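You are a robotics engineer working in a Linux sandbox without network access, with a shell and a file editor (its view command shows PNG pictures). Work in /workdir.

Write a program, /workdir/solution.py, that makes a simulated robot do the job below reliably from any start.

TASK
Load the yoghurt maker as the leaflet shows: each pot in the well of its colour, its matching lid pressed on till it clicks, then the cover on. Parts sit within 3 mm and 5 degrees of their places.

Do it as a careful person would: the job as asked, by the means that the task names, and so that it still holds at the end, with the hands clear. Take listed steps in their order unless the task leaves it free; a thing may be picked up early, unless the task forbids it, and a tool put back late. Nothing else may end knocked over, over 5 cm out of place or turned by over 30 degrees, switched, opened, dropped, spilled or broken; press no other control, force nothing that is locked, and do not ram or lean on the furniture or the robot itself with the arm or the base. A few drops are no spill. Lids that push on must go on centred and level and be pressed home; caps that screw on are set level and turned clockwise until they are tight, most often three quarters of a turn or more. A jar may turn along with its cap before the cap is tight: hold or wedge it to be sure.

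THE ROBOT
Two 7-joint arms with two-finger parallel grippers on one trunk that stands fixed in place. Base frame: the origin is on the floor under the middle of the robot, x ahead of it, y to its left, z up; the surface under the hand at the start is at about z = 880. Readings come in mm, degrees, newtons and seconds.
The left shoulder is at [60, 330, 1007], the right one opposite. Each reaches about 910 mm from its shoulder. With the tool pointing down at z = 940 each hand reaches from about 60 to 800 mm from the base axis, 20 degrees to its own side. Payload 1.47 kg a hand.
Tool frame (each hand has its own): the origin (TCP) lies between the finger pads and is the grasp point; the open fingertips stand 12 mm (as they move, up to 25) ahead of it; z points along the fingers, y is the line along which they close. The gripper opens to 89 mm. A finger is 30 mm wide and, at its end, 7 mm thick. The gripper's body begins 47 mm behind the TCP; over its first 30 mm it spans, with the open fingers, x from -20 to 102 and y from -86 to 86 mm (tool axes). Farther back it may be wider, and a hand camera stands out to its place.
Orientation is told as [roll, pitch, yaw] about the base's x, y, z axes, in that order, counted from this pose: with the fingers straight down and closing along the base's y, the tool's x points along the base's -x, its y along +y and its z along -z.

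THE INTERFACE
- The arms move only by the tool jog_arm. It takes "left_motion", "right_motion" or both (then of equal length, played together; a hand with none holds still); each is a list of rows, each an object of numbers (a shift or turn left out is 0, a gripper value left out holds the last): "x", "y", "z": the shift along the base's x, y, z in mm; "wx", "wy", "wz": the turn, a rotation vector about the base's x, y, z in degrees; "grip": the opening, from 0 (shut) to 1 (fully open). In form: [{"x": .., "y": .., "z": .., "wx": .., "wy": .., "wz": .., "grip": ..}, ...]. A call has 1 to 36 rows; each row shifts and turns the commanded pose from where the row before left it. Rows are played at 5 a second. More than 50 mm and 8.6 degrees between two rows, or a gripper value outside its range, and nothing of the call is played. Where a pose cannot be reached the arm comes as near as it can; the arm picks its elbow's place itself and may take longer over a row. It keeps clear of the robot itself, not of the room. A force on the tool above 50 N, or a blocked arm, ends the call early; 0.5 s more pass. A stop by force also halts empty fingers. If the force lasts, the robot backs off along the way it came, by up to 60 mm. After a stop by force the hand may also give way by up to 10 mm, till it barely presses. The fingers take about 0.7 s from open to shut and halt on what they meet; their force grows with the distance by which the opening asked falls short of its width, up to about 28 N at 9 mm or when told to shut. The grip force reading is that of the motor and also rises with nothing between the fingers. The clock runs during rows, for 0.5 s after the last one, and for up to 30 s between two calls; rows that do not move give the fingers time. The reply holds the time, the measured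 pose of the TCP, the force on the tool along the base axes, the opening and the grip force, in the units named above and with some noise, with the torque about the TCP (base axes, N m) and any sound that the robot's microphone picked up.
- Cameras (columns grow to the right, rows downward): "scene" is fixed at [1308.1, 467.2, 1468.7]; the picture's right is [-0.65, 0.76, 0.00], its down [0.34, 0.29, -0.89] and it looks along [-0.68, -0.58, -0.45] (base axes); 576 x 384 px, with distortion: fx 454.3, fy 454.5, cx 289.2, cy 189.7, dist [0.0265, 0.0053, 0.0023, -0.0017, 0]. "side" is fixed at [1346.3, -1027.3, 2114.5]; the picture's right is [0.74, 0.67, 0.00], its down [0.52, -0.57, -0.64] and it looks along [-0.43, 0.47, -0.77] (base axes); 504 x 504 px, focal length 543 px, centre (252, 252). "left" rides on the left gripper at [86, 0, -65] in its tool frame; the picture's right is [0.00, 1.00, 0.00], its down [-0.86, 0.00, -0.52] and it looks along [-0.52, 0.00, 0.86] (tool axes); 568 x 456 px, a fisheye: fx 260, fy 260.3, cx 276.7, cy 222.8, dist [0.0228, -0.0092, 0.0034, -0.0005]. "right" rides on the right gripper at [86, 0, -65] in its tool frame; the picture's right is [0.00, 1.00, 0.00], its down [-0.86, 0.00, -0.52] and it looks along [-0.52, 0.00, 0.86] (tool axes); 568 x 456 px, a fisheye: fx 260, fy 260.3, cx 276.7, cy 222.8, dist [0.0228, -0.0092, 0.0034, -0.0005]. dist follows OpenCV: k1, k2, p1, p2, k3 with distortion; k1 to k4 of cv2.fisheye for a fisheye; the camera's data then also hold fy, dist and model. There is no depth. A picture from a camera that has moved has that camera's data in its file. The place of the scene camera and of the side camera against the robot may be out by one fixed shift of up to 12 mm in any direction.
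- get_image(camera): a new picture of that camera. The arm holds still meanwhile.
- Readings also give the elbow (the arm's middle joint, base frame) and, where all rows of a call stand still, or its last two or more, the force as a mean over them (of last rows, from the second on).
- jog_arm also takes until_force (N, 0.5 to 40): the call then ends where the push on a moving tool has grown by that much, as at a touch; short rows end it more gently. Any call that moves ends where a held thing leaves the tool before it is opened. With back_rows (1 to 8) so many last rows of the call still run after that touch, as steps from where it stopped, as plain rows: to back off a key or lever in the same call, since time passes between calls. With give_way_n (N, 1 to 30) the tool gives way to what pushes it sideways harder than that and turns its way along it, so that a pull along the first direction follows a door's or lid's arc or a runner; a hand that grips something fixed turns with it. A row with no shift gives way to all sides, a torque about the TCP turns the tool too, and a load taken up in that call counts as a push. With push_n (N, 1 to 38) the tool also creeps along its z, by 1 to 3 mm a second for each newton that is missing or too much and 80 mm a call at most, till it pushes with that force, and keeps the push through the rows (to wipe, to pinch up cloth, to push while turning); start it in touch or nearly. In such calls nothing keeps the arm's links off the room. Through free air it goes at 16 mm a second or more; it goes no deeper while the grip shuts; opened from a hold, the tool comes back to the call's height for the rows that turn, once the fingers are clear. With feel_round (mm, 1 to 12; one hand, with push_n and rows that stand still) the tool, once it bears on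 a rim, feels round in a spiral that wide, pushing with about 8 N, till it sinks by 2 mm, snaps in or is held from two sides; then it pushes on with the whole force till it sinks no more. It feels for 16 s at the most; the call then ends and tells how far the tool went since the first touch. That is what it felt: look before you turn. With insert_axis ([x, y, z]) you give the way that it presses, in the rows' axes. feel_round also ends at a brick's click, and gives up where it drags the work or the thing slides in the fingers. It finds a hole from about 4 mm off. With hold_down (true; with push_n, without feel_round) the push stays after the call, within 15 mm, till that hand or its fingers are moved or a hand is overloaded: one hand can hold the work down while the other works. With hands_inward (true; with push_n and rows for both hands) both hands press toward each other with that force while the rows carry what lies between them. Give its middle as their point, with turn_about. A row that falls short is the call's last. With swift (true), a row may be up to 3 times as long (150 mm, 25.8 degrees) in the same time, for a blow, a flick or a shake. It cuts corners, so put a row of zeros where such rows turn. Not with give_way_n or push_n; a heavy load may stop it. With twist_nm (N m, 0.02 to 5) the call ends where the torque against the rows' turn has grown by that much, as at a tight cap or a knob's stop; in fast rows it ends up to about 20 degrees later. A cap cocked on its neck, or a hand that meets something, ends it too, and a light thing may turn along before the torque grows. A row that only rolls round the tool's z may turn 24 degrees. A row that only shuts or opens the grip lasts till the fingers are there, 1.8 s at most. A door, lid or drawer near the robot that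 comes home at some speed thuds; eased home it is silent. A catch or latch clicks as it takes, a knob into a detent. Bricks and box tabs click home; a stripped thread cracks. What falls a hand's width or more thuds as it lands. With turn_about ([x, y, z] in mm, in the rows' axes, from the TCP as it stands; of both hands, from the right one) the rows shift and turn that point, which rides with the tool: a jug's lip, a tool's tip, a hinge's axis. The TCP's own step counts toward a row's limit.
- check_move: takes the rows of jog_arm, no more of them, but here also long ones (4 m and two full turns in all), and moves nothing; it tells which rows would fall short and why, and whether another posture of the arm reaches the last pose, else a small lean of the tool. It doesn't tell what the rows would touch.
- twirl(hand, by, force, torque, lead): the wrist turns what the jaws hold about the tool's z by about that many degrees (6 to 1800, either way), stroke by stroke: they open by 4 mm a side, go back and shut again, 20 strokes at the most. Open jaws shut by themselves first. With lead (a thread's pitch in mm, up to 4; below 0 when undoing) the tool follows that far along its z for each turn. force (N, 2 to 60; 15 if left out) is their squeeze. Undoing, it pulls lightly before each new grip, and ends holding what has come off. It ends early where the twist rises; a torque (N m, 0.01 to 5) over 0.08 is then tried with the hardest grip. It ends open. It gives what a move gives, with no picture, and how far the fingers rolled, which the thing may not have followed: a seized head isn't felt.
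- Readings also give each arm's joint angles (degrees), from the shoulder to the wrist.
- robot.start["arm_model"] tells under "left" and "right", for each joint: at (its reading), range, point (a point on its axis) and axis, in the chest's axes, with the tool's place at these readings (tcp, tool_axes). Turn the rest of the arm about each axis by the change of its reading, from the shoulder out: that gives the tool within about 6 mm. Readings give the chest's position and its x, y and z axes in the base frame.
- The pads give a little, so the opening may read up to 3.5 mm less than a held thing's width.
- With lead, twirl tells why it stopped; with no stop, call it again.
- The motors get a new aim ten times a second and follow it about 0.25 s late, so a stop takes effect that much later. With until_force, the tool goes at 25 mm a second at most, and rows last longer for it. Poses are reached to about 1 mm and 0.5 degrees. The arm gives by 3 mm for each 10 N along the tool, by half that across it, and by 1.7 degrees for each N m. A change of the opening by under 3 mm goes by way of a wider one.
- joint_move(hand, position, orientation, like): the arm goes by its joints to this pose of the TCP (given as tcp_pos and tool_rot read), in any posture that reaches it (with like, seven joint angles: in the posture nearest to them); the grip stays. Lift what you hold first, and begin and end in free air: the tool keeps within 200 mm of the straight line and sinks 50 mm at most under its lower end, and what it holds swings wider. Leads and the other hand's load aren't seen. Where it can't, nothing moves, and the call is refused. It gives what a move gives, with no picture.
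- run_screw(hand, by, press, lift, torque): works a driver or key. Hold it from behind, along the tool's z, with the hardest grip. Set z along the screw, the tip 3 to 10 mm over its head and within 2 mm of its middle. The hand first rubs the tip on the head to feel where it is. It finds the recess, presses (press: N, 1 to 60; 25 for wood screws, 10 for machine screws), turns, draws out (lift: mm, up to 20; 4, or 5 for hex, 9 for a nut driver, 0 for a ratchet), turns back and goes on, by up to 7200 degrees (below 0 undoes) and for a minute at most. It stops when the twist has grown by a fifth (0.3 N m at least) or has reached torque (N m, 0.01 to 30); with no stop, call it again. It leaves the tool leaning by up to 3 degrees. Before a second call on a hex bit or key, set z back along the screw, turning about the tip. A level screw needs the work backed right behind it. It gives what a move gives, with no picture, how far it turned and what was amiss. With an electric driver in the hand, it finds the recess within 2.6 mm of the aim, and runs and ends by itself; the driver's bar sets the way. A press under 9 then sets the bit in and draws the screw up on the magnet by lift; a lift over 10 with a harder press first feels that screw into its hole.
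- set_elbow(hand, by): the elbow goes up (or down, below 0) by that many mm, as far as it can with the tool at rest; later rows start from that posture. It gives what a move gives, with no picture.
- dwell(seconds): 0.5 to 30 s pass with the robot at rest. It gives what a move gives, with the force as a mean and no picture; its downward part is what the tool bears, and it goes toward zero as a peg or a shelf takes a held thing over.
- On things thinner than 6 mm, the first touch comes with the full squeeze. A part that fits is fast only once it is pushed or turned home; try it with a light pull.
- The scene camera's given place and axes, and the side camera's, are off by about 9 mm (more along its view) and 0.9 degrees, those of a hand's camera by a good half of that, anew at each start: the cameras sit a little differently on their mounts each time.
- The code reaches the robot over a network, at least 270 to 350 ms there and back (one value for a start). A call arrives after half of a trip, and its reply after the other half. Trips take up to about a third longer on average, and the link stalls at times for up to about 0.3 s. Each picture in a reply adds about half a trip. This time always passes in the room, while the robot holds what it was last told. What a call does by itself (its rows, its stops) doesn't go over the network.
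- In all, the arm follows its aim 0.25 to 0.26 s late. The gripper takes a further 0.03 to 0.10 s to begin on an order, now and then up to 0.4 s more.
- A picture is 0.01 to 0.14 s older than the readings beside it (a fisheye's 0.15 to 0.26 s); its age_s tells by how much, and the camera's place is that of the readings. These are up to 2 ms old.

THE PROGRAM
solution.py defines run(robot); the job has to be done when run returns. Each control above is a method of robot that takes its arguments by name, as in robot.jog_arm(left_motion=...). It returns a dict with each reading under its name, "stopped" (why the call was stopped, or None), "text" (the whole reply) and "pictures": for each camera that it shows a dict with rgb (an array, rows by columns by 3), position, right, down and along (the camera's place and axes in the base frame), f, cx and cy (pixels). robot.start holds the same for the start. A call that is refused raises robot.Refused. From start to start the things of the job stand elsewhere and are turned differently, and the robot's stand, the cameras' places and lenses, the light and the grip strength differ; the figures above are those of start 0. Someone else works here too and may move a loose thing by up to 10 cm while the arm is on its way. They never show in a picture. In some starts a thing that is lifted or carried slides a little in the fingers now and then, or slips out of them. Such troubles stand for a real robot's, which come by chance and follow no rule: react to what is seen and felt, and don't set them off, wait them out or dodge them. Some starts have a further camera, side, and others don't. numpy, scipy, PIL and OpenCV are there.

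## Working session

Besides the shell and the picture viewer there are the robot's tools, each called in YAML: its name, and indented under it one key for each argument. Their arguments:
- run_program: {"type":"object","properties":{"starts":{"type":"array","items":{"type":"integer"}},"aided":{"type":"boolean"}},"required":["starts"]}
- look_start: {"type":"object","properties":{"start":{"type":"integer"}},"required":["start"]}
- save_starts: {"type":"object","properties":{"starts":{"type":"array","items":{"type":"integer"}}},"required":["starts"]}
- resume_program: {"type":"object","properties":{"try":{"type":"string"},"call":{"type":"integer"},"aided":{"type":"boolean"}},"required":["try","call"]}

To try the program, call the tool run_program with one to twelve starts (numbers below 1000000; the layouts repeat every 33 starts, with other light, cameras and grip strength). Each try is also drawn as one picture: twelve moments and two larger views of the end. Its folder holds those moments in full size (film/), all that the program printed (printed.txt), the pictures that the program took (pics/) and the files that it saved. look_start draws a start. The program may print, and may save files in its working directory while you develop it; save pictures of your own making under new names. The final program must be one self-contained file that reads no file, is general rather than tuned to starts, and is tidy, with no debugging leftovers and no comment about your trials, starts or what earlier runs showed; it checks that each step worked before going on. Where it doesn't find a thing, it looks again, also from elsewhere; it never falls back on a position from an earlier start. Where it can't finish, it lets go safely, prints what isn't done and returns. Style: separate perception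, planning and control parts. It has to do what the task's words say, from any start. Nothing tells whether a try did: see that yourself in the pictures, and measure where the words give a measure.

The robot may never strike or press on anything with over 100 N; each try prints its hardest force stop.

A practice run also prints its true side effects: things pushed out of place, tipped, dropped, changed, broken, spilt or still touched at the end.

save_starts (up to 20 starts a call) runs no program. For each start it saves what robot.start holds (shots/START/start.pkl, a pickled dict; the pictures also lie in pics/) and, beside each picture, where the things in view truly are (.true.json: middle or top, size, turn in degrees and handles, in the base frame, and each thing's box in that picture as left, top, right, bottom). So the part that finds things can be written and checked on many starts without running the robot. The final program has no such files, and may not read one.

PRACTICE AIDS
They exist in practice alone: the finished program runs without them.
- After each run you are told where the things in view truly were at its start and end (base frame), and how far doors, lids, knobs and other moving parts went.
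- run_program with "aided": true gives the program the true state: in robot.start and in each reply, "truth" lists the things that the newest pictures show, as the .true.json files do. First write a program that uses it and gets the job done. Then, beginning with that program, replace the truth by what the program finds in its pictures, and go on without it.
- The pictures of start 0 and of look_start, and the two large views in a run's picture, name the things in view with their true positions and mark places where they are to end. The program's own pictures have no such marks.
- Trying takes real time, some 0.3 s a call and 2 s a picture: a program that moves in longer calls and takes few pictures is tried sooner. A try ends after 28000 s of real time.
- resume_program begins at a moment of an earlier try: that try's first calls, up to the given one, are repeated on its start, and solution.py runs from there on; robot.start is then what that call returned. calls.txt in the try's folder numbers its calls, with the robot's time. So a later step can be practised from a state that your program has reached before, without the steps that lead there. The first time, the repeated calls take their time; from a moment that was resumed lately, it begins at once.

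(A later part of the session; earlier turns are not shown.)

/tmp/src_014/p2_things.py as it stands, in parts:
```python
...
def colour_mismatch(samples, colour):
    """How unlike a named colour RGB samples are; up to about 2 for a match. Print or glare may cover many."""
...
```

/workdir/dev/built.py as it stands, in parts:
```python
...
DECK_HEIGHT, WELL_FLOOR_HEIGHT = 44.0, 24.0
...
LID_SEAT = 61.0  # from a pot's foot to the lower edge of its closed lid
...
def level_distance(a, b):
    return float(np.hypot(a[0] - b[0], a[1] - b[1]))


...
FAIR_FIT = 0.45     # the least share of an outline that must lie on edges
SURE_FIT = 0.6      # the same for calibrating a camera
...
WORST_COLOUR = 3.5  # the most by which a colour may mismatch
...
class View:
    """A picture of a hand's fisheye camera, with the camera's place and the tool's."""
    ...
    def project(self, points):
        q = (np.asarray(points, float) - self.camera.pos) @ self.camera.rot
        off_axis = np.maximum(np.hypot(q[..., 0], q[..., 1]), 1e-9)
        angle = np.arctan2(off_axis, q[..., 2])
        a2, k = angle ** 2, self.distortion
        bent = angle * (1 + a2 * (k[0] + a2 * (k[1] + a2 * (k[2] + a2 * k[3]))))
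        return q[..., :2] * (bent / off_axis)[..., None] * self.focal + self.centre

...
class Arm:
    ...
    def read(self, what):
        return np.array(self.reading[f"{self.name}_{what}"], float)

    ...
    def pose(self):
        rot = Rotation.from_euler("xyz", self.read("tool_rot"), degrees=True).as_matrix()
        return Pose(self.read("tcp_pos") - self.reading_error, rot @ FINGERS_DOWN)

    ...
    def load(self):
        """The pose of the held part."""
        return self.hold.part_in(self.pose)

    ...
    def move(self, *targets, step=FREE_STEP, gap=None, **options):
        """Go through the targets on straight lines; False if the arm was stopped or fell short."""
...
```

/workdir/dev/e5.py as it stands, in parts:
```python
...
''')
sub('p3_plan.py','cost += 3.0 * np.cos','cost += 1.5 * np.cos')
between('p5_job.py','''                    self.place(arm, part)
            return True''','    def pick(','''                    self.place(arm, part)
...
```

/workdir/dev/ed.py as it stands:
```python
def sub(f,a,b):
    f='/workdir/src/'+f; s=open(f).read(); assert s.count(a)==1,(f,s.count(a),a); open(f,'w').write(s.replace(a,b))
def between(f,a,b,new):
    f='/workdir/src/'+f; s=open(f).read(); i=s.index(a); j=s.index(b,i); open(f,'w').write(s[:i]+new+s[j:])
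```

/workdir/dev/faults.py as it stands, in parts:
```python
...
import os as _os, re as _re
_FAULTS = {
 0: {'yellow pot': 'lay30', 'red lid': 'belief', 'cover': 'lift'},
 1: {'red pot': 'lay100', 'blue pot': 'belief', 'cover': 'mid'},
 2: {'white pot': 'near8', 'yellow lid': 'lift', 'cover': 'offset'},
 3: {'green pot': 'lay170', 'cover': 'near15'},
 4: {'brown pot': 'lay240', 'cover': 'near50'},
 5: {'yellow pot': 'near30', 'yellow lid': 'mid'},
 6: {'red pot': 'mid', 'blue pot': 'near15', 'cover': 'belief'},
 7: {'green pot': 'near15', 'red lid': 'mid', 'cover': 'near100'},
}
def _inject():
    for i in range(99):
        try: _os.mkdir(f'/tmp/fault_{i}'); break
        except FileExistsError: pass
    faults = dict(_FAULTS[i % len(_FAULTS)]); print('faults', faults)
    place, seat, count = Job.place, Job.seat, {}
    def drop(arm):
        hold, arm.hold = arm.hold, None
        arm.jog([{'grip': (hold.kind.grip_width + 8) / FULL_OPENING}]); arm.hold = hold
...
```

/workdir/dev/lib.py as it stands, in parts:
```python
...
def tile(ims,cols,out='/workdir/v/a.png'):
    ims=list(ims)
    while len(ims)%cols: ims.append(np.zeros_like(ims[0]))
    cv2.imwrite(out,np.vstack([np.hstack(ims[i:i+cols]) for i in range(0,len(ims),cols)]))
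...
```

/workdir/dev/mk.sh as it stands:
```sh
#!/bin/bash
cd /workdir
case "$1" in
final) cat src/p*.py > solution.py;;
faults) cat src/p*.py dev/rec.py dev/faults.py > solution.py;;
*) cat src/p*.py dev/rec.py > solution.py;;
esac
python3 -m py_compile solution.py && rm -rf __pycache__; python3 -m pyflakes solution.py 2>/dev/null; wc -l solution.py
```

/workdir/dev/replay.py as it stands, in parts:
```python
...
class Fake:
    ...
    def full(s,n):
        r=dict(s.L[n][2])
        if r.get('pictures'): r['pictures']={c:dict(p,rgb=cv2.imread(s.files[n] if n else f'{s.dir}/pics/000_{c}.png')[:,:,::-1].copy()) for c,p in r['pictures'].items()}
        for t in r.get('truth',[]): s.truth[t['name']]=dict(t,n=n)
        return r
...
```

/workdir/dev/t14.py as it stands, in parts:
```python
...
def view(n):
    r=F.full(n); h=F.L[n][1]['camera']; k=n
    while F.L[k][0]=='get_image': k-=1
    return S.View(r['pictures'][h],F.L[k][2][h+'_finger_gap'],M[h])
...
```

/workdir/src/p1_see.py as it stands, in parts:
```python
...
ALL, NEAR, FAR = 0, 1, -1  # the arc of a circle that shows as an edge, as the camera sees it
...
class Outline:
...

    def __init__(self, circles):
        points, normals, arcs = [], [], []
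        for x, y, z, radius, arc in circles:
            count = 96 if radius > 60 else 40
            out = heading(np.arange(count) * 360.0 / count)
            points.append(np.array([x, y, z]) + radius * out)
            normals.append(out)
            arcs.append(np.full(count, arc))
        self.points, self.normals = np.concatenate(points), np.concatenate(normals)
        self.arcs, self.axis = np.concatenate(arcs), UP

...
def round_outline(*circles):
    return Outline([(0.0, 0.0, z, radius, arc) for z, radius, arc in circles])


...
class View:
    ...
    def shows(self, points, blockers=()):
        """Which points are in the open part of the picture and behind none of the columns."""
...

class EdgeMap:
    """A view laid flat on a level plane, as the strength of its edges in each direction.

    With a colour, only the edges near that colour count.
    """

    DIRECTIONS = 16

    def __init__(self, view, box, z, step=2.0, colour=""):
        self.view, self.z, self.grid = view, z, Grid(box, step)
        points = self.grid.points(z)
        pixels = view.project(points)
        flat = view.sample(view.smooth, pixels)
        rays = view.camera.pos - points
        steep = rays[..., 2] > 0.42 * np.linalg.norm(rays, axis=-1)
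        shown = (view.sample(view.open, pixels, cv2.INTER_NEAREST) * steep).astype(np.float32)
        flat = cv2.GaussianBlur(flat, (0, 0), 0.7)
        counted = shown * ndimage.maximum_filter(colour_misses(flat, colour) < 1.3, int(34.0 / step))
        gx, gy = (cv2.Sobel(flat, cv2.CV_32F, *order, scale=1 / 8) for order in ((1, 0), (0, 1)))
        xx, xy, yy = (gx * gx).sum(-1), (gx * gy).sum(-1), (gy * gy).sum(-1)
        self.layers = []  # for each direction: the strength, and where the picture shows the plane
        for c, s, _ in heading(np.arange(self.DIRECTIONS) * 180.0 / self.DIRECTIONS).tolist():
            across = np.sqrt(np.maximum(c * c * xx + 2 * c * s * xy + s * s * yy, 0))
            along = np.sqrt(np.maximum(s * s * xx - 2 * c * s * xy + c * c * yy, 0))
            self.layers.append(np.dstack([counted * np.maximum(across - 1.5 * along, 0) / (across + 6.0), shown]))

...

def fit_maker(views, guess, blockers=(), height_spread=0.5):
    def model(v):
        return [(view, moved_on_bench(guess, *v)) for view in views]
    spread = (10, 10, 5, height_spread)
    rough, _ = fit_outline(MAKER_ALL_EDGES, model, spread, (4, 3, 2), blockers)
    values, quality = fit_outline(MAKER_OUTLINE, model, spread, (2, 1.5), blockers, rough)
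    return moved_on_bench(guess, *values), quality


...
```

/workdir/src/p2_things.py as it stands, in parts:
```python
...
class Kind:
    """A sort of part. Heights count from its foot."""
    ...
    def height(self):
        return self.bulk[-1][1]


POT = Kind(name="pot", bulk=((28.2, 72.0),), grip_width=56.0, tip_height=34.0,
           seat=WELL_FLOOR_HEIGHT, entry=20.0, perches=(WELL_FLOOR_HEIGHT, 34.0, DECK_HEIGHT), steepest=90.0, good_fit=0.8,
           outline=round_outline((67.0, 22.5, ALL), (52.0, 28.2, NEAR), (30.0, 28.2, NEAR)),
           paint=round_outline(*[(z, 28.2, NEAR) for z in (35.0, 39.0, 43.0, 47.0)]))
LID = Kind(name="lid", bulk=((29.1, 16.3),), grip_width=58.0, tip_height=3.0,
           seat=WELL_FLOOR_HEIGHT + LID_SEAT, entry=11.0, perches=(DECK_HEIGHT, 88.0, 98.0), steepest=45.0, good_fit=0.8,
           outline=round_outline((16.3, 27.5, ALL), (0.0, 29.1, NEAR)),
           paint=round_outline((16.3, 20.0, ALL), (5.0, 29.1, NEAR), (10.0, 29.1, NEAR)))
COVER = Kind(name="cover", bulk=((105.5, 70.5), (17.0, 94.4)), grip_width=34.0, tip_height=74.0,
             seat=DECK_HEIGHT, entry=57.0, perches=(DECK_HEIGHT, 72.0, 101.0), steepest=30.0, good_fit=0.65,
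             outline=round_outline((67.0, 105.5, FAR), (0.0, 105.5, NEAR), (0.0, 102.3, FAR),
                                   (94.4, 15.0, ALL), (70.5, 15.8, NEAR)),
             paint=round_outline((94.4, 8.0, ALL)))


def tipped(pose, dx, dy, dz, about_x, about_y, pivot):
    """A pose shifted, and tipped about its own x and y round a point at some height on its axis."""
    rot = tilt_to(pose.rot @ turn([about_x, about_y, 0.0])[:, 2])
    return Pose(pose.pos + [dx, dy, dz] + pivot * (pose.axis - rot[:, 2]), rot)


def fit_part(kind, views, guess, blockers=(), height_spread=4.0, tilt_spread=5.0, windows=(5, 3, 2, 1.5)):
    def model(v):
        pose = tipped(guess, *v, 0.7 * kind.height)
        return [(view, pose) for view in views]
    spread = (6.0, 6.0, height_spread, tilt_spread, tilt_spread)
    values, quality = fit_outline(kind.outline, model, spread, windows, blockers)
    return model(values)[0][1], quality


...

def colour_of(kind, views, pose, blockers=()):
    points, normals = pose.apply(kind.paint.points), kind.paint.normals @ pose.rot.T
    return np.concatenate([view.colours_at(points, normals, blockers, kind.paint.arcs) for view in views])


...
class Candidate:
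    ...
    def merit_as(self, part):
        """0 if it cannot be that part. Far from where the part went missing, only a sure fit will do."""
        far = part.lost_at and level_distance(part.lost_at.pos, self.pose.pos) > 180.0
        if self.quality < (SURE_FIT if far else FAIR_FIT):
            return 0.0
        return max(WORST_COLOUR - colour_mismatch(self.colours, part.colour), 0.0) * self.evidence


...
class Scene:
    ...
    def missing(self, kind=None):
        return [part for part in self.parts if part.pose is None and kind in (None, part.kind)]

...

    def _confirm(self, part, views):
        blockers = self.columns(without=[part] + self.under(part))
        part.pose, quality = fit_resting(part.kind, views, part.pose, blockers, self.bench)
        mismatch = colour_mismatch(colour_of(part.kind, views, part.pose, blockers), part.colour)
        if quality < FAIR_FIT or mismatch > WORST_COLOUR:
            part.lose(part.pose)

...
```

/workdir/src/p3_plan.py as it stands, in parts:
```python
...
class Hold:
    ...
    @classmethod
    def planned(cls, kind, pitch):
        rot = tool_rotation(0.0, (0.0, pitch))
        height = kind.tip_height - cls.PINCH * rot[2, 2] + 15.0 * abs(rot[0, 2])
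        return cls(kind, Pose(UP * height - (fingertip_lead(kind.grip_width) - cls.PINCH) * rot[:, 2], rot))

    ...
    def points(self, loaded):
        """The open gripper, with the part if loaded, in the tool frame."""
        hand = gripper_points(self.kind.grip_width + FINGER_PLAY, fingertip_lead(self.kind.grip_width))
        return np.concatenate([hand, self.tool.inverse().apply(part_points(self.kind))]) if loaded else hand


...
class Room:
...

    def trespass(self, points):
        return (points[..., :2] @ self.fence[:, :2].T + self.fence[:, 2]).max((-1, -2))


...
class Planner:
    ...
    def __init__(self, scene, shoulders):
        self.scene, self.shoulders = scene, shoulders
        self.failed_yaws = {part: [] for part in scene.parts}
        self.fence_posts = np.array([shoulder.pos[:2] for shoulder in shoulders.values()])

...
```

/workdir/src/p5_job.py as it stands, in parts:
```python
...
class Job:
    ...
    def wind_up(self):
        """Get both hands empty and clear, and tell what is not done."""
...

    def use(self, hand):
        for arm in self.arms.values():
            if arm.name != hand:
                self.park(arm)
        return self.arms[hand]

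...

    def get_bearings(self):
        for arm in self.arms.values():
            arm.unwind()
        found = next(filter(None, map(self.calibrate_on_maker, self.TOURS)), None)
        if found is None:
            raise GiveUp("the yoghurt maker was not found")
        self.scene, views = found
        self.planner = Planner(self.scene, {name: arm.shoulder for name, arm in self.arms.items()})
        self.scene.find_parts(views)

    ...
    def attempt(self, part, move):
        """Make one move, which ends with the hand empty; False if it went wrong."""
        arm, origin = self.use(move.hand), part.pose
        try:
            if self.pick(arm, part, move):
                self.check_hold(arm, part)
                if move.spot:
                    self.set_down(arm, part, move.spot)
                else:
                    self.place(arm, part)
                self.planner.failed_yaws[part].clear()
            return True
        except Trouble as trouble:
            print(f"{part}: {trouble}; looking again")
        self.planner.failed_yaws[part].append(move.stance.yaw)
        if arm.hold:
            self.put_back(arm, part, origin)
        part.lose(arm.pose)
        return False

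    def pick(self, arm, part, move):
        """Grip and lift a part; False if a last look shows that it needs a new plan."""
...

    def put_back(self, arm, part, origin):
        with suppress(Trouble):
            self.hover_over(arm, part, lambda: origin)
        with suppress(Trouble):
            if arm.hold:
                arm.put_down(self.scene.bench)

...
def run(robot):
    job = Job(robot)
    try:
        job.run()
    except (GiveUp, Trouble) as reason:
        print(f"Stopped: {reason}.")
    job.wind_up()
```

```bash
cd /workdir/dev; cat slips.py; python3 slips.py 008 009 010 011 012 013 014 015 2>&1 | cut -c1-140; ls ../runs | tr '\n' ' '
```

```text
import pickle,glob,sys,numpy as np
for f in sorted(sum((glob.glob(f'/workdir/runs/{a}_start*/log.pkl') for a in sys.argv[1:]),[])):
    L=pickle.load(open(f,'rb')); g=None; opened=False
    for n,(nm,k,r) in enumerate(L):
        if nm!='jog_arm': continue
        h='left' if 'left_motion' in k else 'right'; rows=k[h+'_motion']
        if 'grip' in rows[0]:
            g=(n,r['clock'],np.array(r[h+'_tcp_pos']),r[h+'_finger_gap']) if rows[0]['grip']==0 and r[h+'_finger_gap']>20 else None
        elif g and (r[h+'_finger_gap']<20 or r[h+'_gripper_force']<8):
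            print(f.split('/')[-2],n,'calls after grip',n-g[0],'t',round(r['clock']-g[1],1),'moved',(np.array(r[h+'_tcp_pos'])-g[2]).round(),'z0',g[2][2],'gap',g[3],r[h+'_finger_gap'],len(rows),(r['stopped'] or '')[:17],r.get('heard')); g=None
009_start0 487 calls after grip 2 t 4.3 moved [  4. 120. 112.] z0 979.3 gap 35.6 0.0 13 stopped in row 8  None
010_start3 181 calls after grip 1 t 2.5 moved [ 0. -1. 91.] z0 936.7 gap 55.5 0.0 8 stopped in row 8  None
011_start47 138 calls after grip 1 t 4.1 moved [-3.  0. 92.] z0 935.1 gap 55.7 0.0 8 stopped in row 8  None
012_start37 44 calls after grip 1 t 2.5 moved [ 2.  1. 82.] z0 947.7 gap 55.8 0.0 7 stopped in row 7  None
012_start37 139 calls after grip 1 t 2.5 moved [-0. -2. 80.] z0 951.8 gap 55.8 0.1 7 stopped in row 7  None
012_start37 232 calls after grip 1 t 2.6 moved [-1.  2. 53.] z0 946.7 gap 55.4 0.0 5 stopped in row 5  None
012_start41 107 calls after grip 1 t 2.5 moved [-0.  1. 89.] z0 937.6 gap 54.4 0.0 8 stopped in row 8  None
013_start53 48 calls after grip 1 t 3.2 moved [-0.  1. 90.] z0 937.2 gap 55.1 0.0 8 stopped in row 8  None
013_start53 139 calls after grip 1 t 2.8 moved [ 0.  0. 81.] z0 949.3 gap 55.5 0.2 7 stopped in row 7  None
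013_start53 168 calls after grip 1 t 2.7 moved [-0. -2. 82.] z0 947.8 gap 55.7 0.0 7 stopped in row 7  None
013_start53 357 calls after grip 3 t 6.1 moved [-224. -236.   36.] z0 915.4 gap 57.4 49.7 13  None
013_start55 63 calls after grip 3 t 6.2 moved [176. -84.  89.] z0 937.3 gap 55.1 0.1 15 stopped in row 9  None
013_start55 205 calls after grip 1 t 2.3 moved [ 0.  0. 52.] z0 949.5 gap 55.7 0.0 5 stopped in row 5  None
013_start55 303 calls after grip 1 t 1.7 moved [-6. -0. 45.] z0 910.0 gap 56.7 46.0 4  None
014_start58 165 calls after grip 1 t 2.6 moved [ 0. -0. 82.] z0 949.0 gap 55.8 0.0 7 stopped in row 7  None
014_start58 243 calls after grip 1 t 2.6 moved [ 1. -1. 91.] z0 937.8 gap 55.6 44.3 8  None
014_start60 368 calls after grip 3 t 5.4 moved [104. -57.  88.] z0 905.8 gap 57.2 0.0 22 stopped in row 9  None
014_start61 234 calls after grip 1 t 2.8 moved [-0.  1. 83.] z0 947.9 gap 54.7 0.0 7 stopped in row 7  None
014_start62 111 calls after grip 3 t 6.2 moved [ -36. -163.   97.] z0 948.1 gap 55.8 0.0 17 stopped in row 10 None
015_start71 310 calls after grip 1 t 2.7 moved [-1.  0. 46.] z0 912.9 gap 57.3 0.0 5 stopped in row 5  None
015_start72 87 calls after grip 1 t 2.3 moved [ 1.  0. 81.] z0 936.6 gap 55.6 0.1 8 stopped in row 8  None
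015_start73 44 calls after grip 1 t 2.7 moved [ 1.  2. 83.] z0 948.6 gap 55.7 0.3 7 stopped in row 7  None
015_start73 166 calls after grip 1 t 2.7 moved [ 1.  1. 82.] z0 946.0 gap 55.3 0.0 7 stopped in row 7  None
003_start0 004_start0 005_start0 007_start1 007_start10 007_start12 007_start19 007_start27 007_start3 008_start0 009_start0 010_start12 010_start19 010_start2 010_start3 011_start34 011_start37 011_start38 011_start39 011_start40 011_start41 011_start42 011_start43 011_start44 011_start46 011_start47 011_start48 012_start34 012_start37 012_start38 012_start40 012_start41 012_start42 012_start43 012_start44 013_start49 013_start50 013_start51 013_start53 013_start54 013_start55 013_start56 013_start57 014_start58 014_start59 014_start60 014_start61 014_start62 014_start63 014_start64 014_start65 015_start66 015_start67 015_start68 015_start69 015_start70 015_start71 015_start72 015_start73 
```

```bash
cd /workdir; ls v | head -40; ls start0/pics; python3 - <<'EOF'
import json,glob
f=sorted(glob.glob('/workdir/shots/0/pics/*scene*.true.json'))[0]
for t in json.load(open(f)) if isinstance(json.load(open(f)),list) else json.load(open(f))['things']:
    if any(k in t['name'] for k in ('leaf','yoghurt maker','lemon y','yellow')): print(t)
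EOF
```

```text
a.png
m.png
s0_left.png
s0_right.png
s0_scene.png
s0_side.png
s2_left.png
s2_right.png
s2_scene.png
s2_side.png
000_left.json
000_left.png
000_right.json
000_right.png
000_scene.json
000_scene.png
000_side.json
000_side.png
{'name': 'yoghurt maker', 'centre': [603.0, -184.0, 905.0], 'size': [224.0, 230.0, 50.0], 'yaw': -92.0, 'tilt': 0, 'foot_top_z': [880.0, 930.0], 'box': [234, 189, 327, 251]}
{'name': 'lemon yoghurt pot', 'centre': [691.0, 271.0, 925.0], 'size': [56.0, 56.0, 72.0], 'yaw': -78.0, 'tilt': 0, 'foot_top_z': [889.0, 961.0], 'box': [429, 290, 468, 338]}
{'name': 'yoghurt maker cover', 'centre': [591.0, -444.0, 927.0], 'size': [212.0, 212.0, 94.0], 'yaw': -84.0, 'tilt': 0, 'foot_top_z': [880.0, 974.0], 'box': [174, 157, 253, 213]}
{'name': 'yellow pot lid', 'centre': [610.0, 3.0, 897.0], 'size': [58.0, 58.0, 16.0], 'yaw': 90.0, 'tilt': 0, 'foot_top_z': [889.0, 905.0], 'box': [332, 240, 356, 261]}
```

View /workdir/runs/015_start70/film.png

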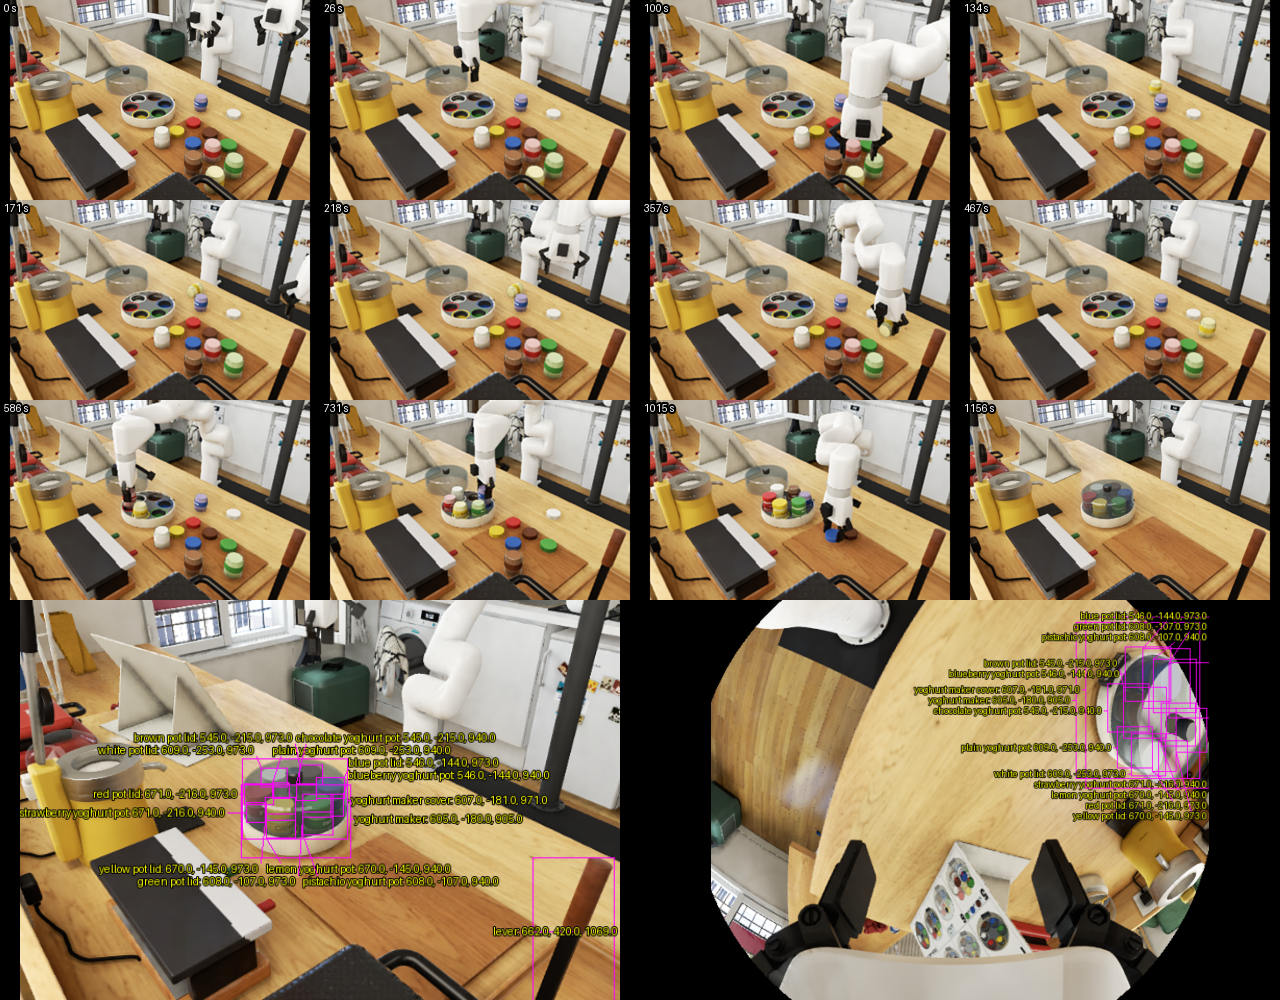

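```bash
cd /workdir/dev; cat > t29.py <<'EOF'
from lib import *
import replay as _rp
ims=[]
for run in sys.argv[1:]:
    F=_rp.Fake(run); T={t['name']:t for t in F.L[0][2]['truth']}; c=np.array(T['yoghurt maker cover']['centre'],float)
    target=np.array([590,c[1]-230,960.]); best=None
    for n,(nm,k,r) in enumerate(F.L):
        if nm=='get_image' and k['camera']=='right':
            p=r['pictures']['right']; d=target-np.array(p['position']); s=np.dot(d,p['along'])/np.linalg.norm(d)+0.8*(-d[1]/np.linalg.norm(d))-np.linalg.norm(d)/1500
            if abs(np.dot(d,p['down']))/np.linalg.norm(d)<.45 or np.dot(d,p['down'])<0:
                if best is None or s>best[0]: best=(s,n)
    v=S.View(F.full(best[1])['pictures']['right'],88,np.zeros(6))
    w=target-v.camera.pos; w/=np.linalg.norm(w); r=np.cross(w,S.UP); r/=np.linalg.norm(r); d=np.cross(w,r)
    u=np.linspace(-.6,.6,520); X,Y=np.meshgrid(u,u[60:-80]); P=v.camera.pos+w+X[...,None]*r+Y[...,None]*d
    ims.append(cv2.remap(np.asarray(v.picture['rgb'])[:,:,::-1].copy(),v.project(P).astype(np.float32),None,cv2.INTER_CUBIC))
tile(ims,3)
EOF
python3 t29.py 015_start66 015_start67 015_start69 015_start70 015_start71 015_start73 014_start59 014_start60 014_start63
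```

```text
(no output)
```

View /workdir/v/a.png

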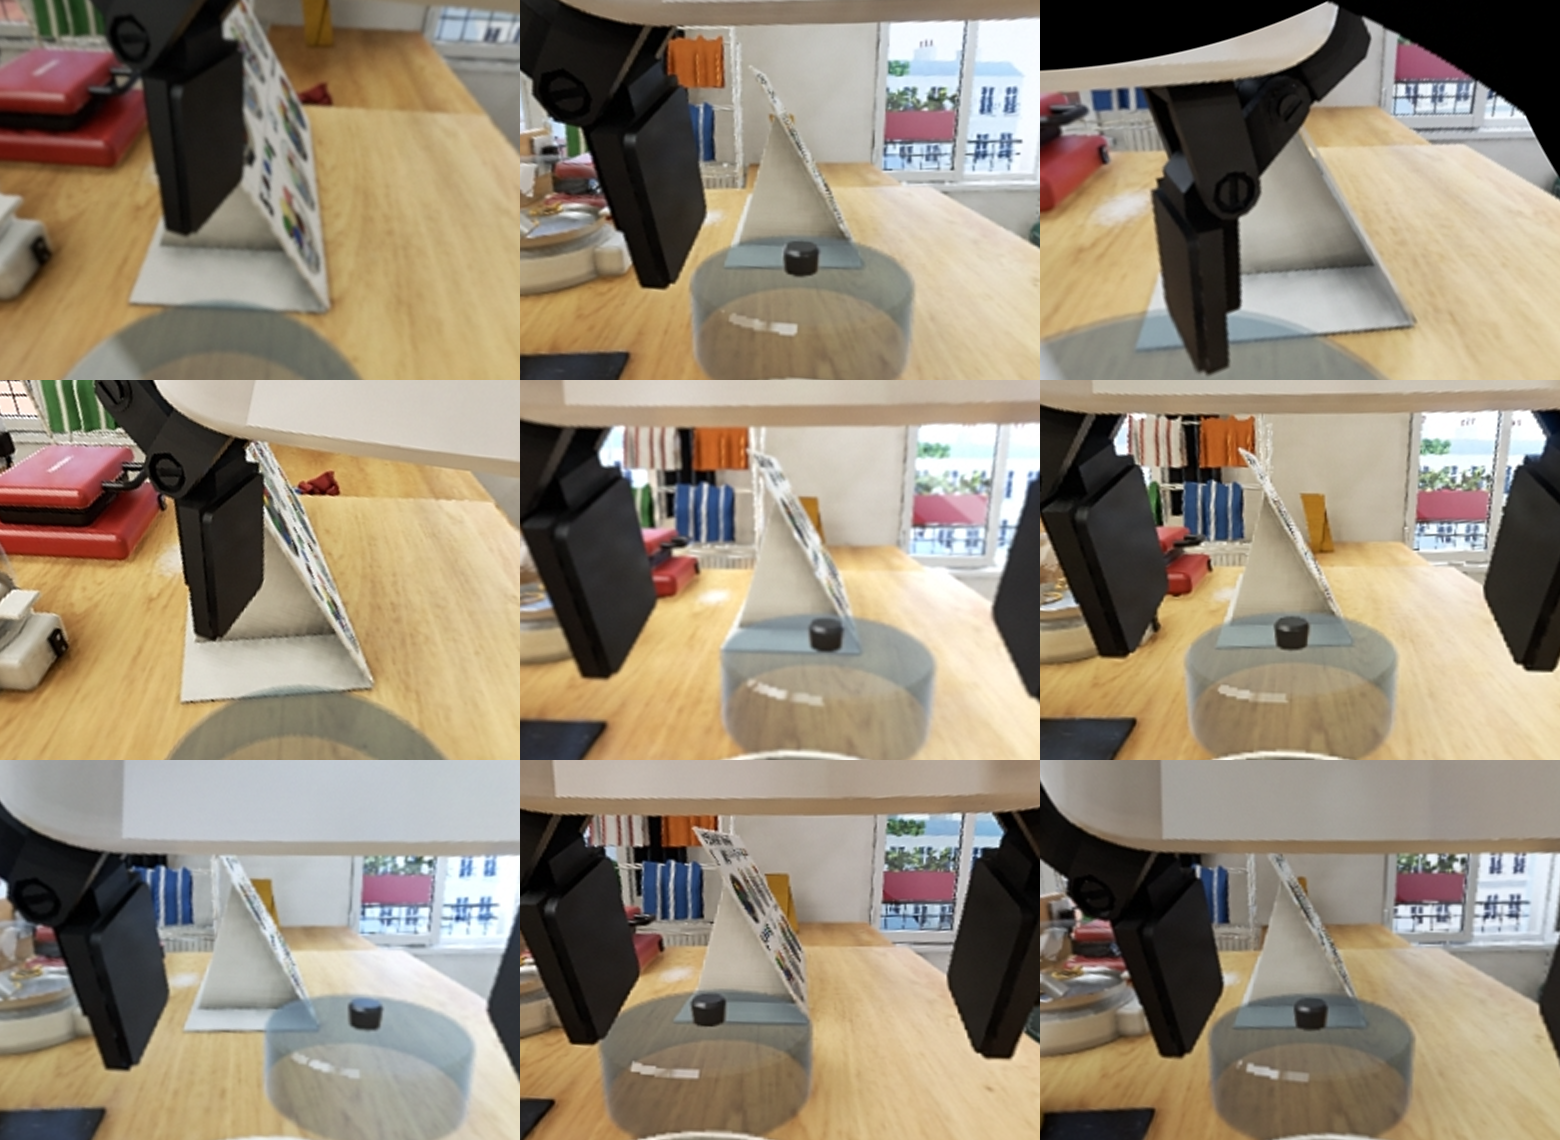

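```bash
cd /workdir/dev; cat > t29.py <<'EOF'
from lib import *
import replay as _rp
ims=[]
for run in sys.argv[1:]:
    F=_rp.Fake(run); T={t['name']:t for t in F.L[0][2]['truth']}; c=np.array(T['yoghurt maker cover']['centre'],float)
    n=[n for n,(nm,k,r) in enumerate(F.L) if nm=='get_image' and k['camera']=='right'][0]
    v=S.View(F.full(n)['pictures']['right'],88,np.zeros(6))
    Y,U=np.meshgrid(np.linspace(-560,-1060,380),np.linspace(290,-20,250)); P=np.stack([540+U*.45,Y,880+U*.89],-1)
    ims.append(cv2.remap(np.asarray(v.picture['rgb'])[:,:,::-1].copy(),v.project(P).astype(np.float32),None,cv2.INTER_CUBIC))
tile(ims,4)
EOF
python3 t29.py $(cd ../runs; ls -d 012_* 013_start5* 015_start7* | head -16); ls ../runs/003_start0/pics ../runs/004_start0/pics ../runs/005_start0/pics | head -70 | tr '\n' ' '
```

```text
../runs/003_start0/pics: 000_left.json 000_left.png 000_right.json 000_right.png 000_scene.json 000_scene.png 000_side.json 000_side.png 003_right.json 003_right.png 006_right.json 006_right.png 008_right.json 008_right.png 012_right.json 012_right.png 014_right.json 014_right.png 016_right.json 016_right.png 019_right.json 019_right.png 021_right.json 021_right.png 023_right.json 023_right.png 026_right.json 026_right.png 029_right.json 029_right.png 033_left.json 033_left.png 035_left.json 035_left.png 038_left.json 038_left.png 039_scene.json 039_scene.png  ../runs/004_start0/pics: 000_left.json 000_left.png 000_right.json 000_right.png 000_scene.json 000_scene.png 000_side.json 000_side.png 002_right.json 002_right.png 004_right.json 004_right.png 007_right.json 007_right.png 009_right.json 009_right.png 011_right.json 011_right.png 014_right.json 014_right.png 016_right.json 016_right.png 019_right.json 019_right.png 021_right.json 021_right.png 068_right.json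 068_right.png 071_right.json 
```

View /workdir/v/a.png

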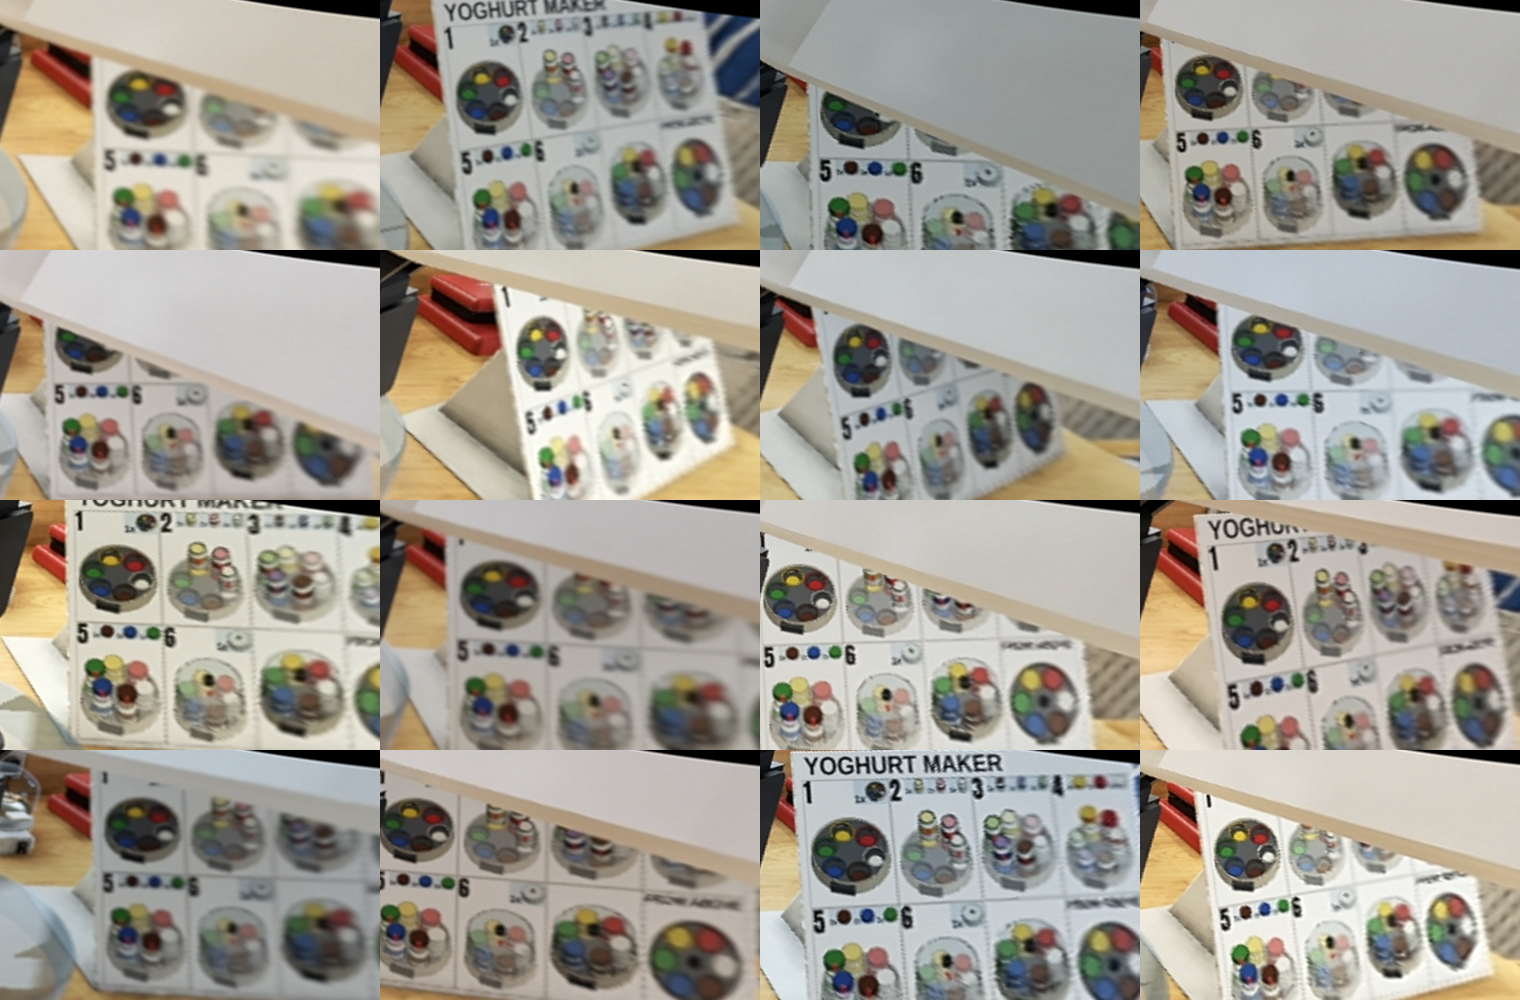

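```bash
cd /workdir; awk 'length>120{print FILENAME":"FNR": "length": "$0}' src/p*.py; cat src/p*.py > /tmp/all.py; python3 - <<'EOF'
import re,ast
s=open('/tmp/all.py').read(); t=ast.parse(s); names=set()
for n in ast.walk(t):
    if isinstance(n,(ast.FunctionDef,ast.ClassDef)): names.add(n.name)
    elif isinstance(n,ast.Name) and isinstance(n.ctx,ast.Store): names.add(n.id)
    elif isinstance(n,ast.Attribute) and isinstance(n.ctx,ast.Store): names.add(n.attr)
    elif isinstance(n,ast.alias): names.add(n.asname or n.name)
    elif isinstance(n,ast.arg): names.add(n.arg)
print([x for x in names if len(re.findall(r'\b'+x+r'\b',s))<2])
EOF
```

```text
src/p1_see.py:212: 121:         shifts = (eye[:2] + (grid.origin + outline.points[:, :2] - eye[:2]) * scales - self.grid.origin) / self.grid.step
src/p2_things.py:41: 123:            seat=WELL_FLOOR_HEIGHT, entry=20.0, perches=(WELL_FLOOR_HEIGHT, 34.0, DECK_HEIGHT), steepest=90.0, good_fit=0.8,
src/p2_things.py:45: 121:            seat=WELL_FLOOR_HEIGHT + LID_SEAT, entry=11.0, perches=(DECK_HEIGHT, 88.0, 98.0), steepest=45.0, good_fit=0.8,
src/p2_things.py:142: 121:         slope = np.sqrt(sum(cv2.Sobel(flat, cv2.CV_32F, *order, scale=1 / 8) ** 2 for order in ((1, 0), (0, 1))).sum(-1))
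['__mul__', '__str__']
```

```bash
cd /workdir/dev; cat > e6.py <<'EOF'
from ed import *
sub('p1_see.py','''        shifts = (eye[:2] + (grid.origin + outline.points[:, :2] - eye[:2]) * scales - self.grid.origin) / self.grid.step
        warps = np.dstack([np.eye(2) * scales[..., None] * grid.step / self.grid.step, shifts])
''','''        shifts = eye[:2] + (grid.origin + outline.points[:, :2] - eye[:2]) * scales - self.grid.origin
        warps = np.dstack([np.eye(2) * scales[..., None] * grid.step, shifts]) / self.grid.step
''')
between('p2_things.py','POT = Kind(','def tipped','''POT = Kind(name="pot", bulk=((28.2, 72.0),), grip_width=56.0, tip_height=34.0,
           seat=WELL_FLOOR_HEIGHT, entry=20.0,
           perches=(WELL_FLOOR_HEIGHT, 34.0, DECK_HEIGHT), steepest=90.0, good_fit=0.8,
           outline=round_outline((67.0, 22.5, ALL), (52.0, 28.2, NEAR), (30.0, 28.2, NEAR)),
           paint=round_outline(*[(z, 28.2, NEAR) for z in (35.0, 39.0, 43.0, 47.0)]))
LID = Kind(name="lid", bulk=((29.1, 16.3),), grip_width=58.0, tip_height=3.0,
           seat=WELL_FLOOR_HEIGHT + LID_SEAT, entry=11.0,
           perches=(DECK_HEIGHT, 88.0, 98.0), steepest=45.0, good_fit=0.8,
           outline=round_outline((16.3, 27.5, ALL), (0.0, 29.1, NEAR)),
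           paint=round_outline((16.3, 20.0, ALL), (5.0, 29.1, NEAR), (10.0, 29.1, NEAR)))
COVER = Kind(name="cover", bulk=((105.5, 70.5), (17.0, 94.4)), grip_width=34.0, tip_height=74.0,
             seat=DECK_HEIGHT, entry=57.0,
             perches=(DECK_HEIGHT, 72.0, 101.0), steepest=30.0, good_fit=0.65,
             outline=round_outline((67.0, 105.5, FAR), (0.0, 105.5, NEAR), (0.0, 102.3, FAR),
                                   (94.4, 15.0, ALL), (70.5, 15.8, NEAR)),
             paint=round_outline((94.4, 8.0, ALL)))


''')
sub('p2_things.py','''        slope = np.sqrt(sum(cv2.Sobel(flat, cv2.CV_32F, *order, scale=1 / 8) ** 2 for order in ((1, 0), (0, 1))).sum(-1))
        slopes.append(np.ma.masked_array(slope, ~view.shows(points)))
''','''        slope = np.linalg.norm(np.dstack(gradients(flat)), axis=-1)
        slopes.append(np.ma.masked_array(slope, ~view.shows(points)))
''')
sub('p1_see.py','''        gx, gy = (cv2.Sobel(flat, cv2.CV_32F, *order, scale=1 / 8) for order in ((1, 0), (0, 1)))
''','''        gx, gy = gradients(flat)
''')
sub('p1_see.py','''class EdgeMap:''','''def gradients(image):
    return [cv2.Sobel(image, cv2.CV_32F, *order, scale=1 / 8) for order in ((1, 0), (0, 1))]


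class EdgeMap:''')
sub('p1_see.py','''    def __init__(self, circles):
''','''    def __init__(self, circles):
        """circles: (x, y, z, radius, the arc that shows)."""
''')
sub('p1_see.py','''def fit_maker(views, guess, blockers=(), height_spread=0.5):
''','''def fit_maker(views, guess, blockers=(), height_spread=0.5):
    """The maker's pose near a guess, and the fit's quality."""
''')
sub('p2_things.py','''windows=(5, 3, 2, 1.5)):
    def model(v):''','''windows=(5, 3, 2, 1.5)):
    """A part's pose near a guess, and the fit's quality."""
    def model(v):''')
sub('p2_things.py','''def colour_of(kind, views, pose, blockers=()):
''','''def colour_of(kind, views, pose, blockers=()):
    """Samples of the colour of a part at this pose."""
''')
sub('p2_things.py','''    def _confirm(self, part, views):
''','''    def _confirm(self, part, views):
        """Refit a part where it last was; if it is not there, it goes missing."""
''')
sub('p3_plan.py','''    def trespass(self, points):
''','''    def trespass(self, points):
        """How far these points reach beyond the fence."""
''')
sub('p3_plan.py','''    def planned(cls, kind, pitch):
''','''    def planned(cls, kind, pitch):
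        """The hold with the tool pitched about the jaws' line, and the fingertips' lower corners at the tip height."""
''')
sub('p5_job.py','''        arm, origin = self.use(move.hand), part.pose
        try:
            if self.pick(''','''        arm, origin = self.arms[move.hand], part.pose
        try:
            self.use(move.hand)
            if self.pick(''')
sub('p5_job.py','''    def put_back(self, arm, part, origin):
''','''    def put_back(self, arm, part, origin):
        """Stand the held part where it came from, or else where the hand is."""
''')
sub('p5_job.py','''    def use(self, hand):
''','''    def use(self, hand):
        """The arm of this name, with the other one parked."""
''')
sub('p5_job.py','''    def get_bearings(self):
''','''    def get_bearings(self):
        """Find the maker, the cameras' mounts and the parts."""
''')
sub('p5_job.py','''        print(f"Stopped: {reason}.")
    job.wind_up()''','''        print(f"Stopped: {reason}.")
    finally:
        job.wind_up()''')
EOF
python3 e6.py; python3 - <<'EOF'
s=open('/workdir/dev/faults.py').read()
a=s.index('_FAULTS = {'); b=s.index('def _inject')
s=s[:a]+'''_FAULTS = {
 0: {'yellow pot': 'near8', 'cover': 'near15'},
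 1: {'red pot': 'near10', 'cover': 'offset'},
 2: {'white pot': 'near8', 'cover': 'mid'},
 3: {'green pot': 'near12', 'cover': 'near100'},
 4: {'brown pot': 'near45', 'yellow lid': 'near8'},
 5: {'blue pot': 'near70', 'cover': 'near25'},
}
'''+s[b:]
open('/workdir/dev/faults.py','w').write(s)
EOF
cd ..; awk 'length>120{print FILENAME":"FNR}' src/p*.py; cd dev; OMP_NUM_THREADS=1 timeout 400 python3 t28.py 013_start55 & OMP_NUM_THREADS=1 timeout 400 python3 t20.py 0 3; wait; rm -rf /tmp/src_016; cp -r ../src /tmp/src_016; rm -rf /tmp/fault_*; ./mk.sh faults
```

```text
013_start55 pot true 0.73 false 0.35 lid true 0.67 false 0.53 cover true 0.73 false 0.28 worst 2.1 46s
014_start59 white pot 30 true [612.0, -314.0, 947.0] 47 107s
   q 0.69 err 515.5 tilt 44 col 1.2 rank 13
   q 0.69 err 1.3 tilt 47 col 0.6 rank 51
   q 0.69 err 515.5 tilt 44 col 1.2 rank 13
   q 0.52 err 423.6 tilt 61 col 1.5 rank 3
   best false at [array([ 319.9, -719.9,  901.5])] first good rank 51
014_start60 blue lid 31 true [632.0, -179.0, 932.0] 0 58s
   q 0.86 err 1.2 tilt 0 col 0.0 rank 9
   q 0.86 err 1.1 tilt 0 col 0.0 rank 3
   q 0.47 err 5.7 tilt 14 col 0.0 rank 55
   q 0.46 err 7.3 tilt 13 col 0.0 rank 5
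   best false at [array([ 635.9, -180.7,  929.3])] first good rank 0
1668 solution.py
```

```bash
cd /workdir/dev; cat > e7.py <<'EOF'
from ed import *
between('p2_things.py','    def merit_as(self, part):','def is_at','''    def merit_as(self, part):
        """0 if it cannot be that part. Far from where the part went missing, only a sure fit will do."""
        remoteness = level_distance(part.lost_at.pos, self.pose.pos) / 180.0 if part.lost_at else 0.0
        if self.quality < (SURE_FIT if remoteness > 1.0 else FAIR_FIT):
            return 0.0
        likeness = max(WORST_COLOUR - colour_mismatch(self.colours, part.colour), 0.0)
        return likeness * self.evidence / max(remoteness, 1.0)


''')
EOF
python3 e7.py; rm -rf /tmp/src_016; cp -r ../src /tmp/src_016; rm -rf /tmp/fault_*; ./mk.sh faults
```

```text
1669 solution.py
```

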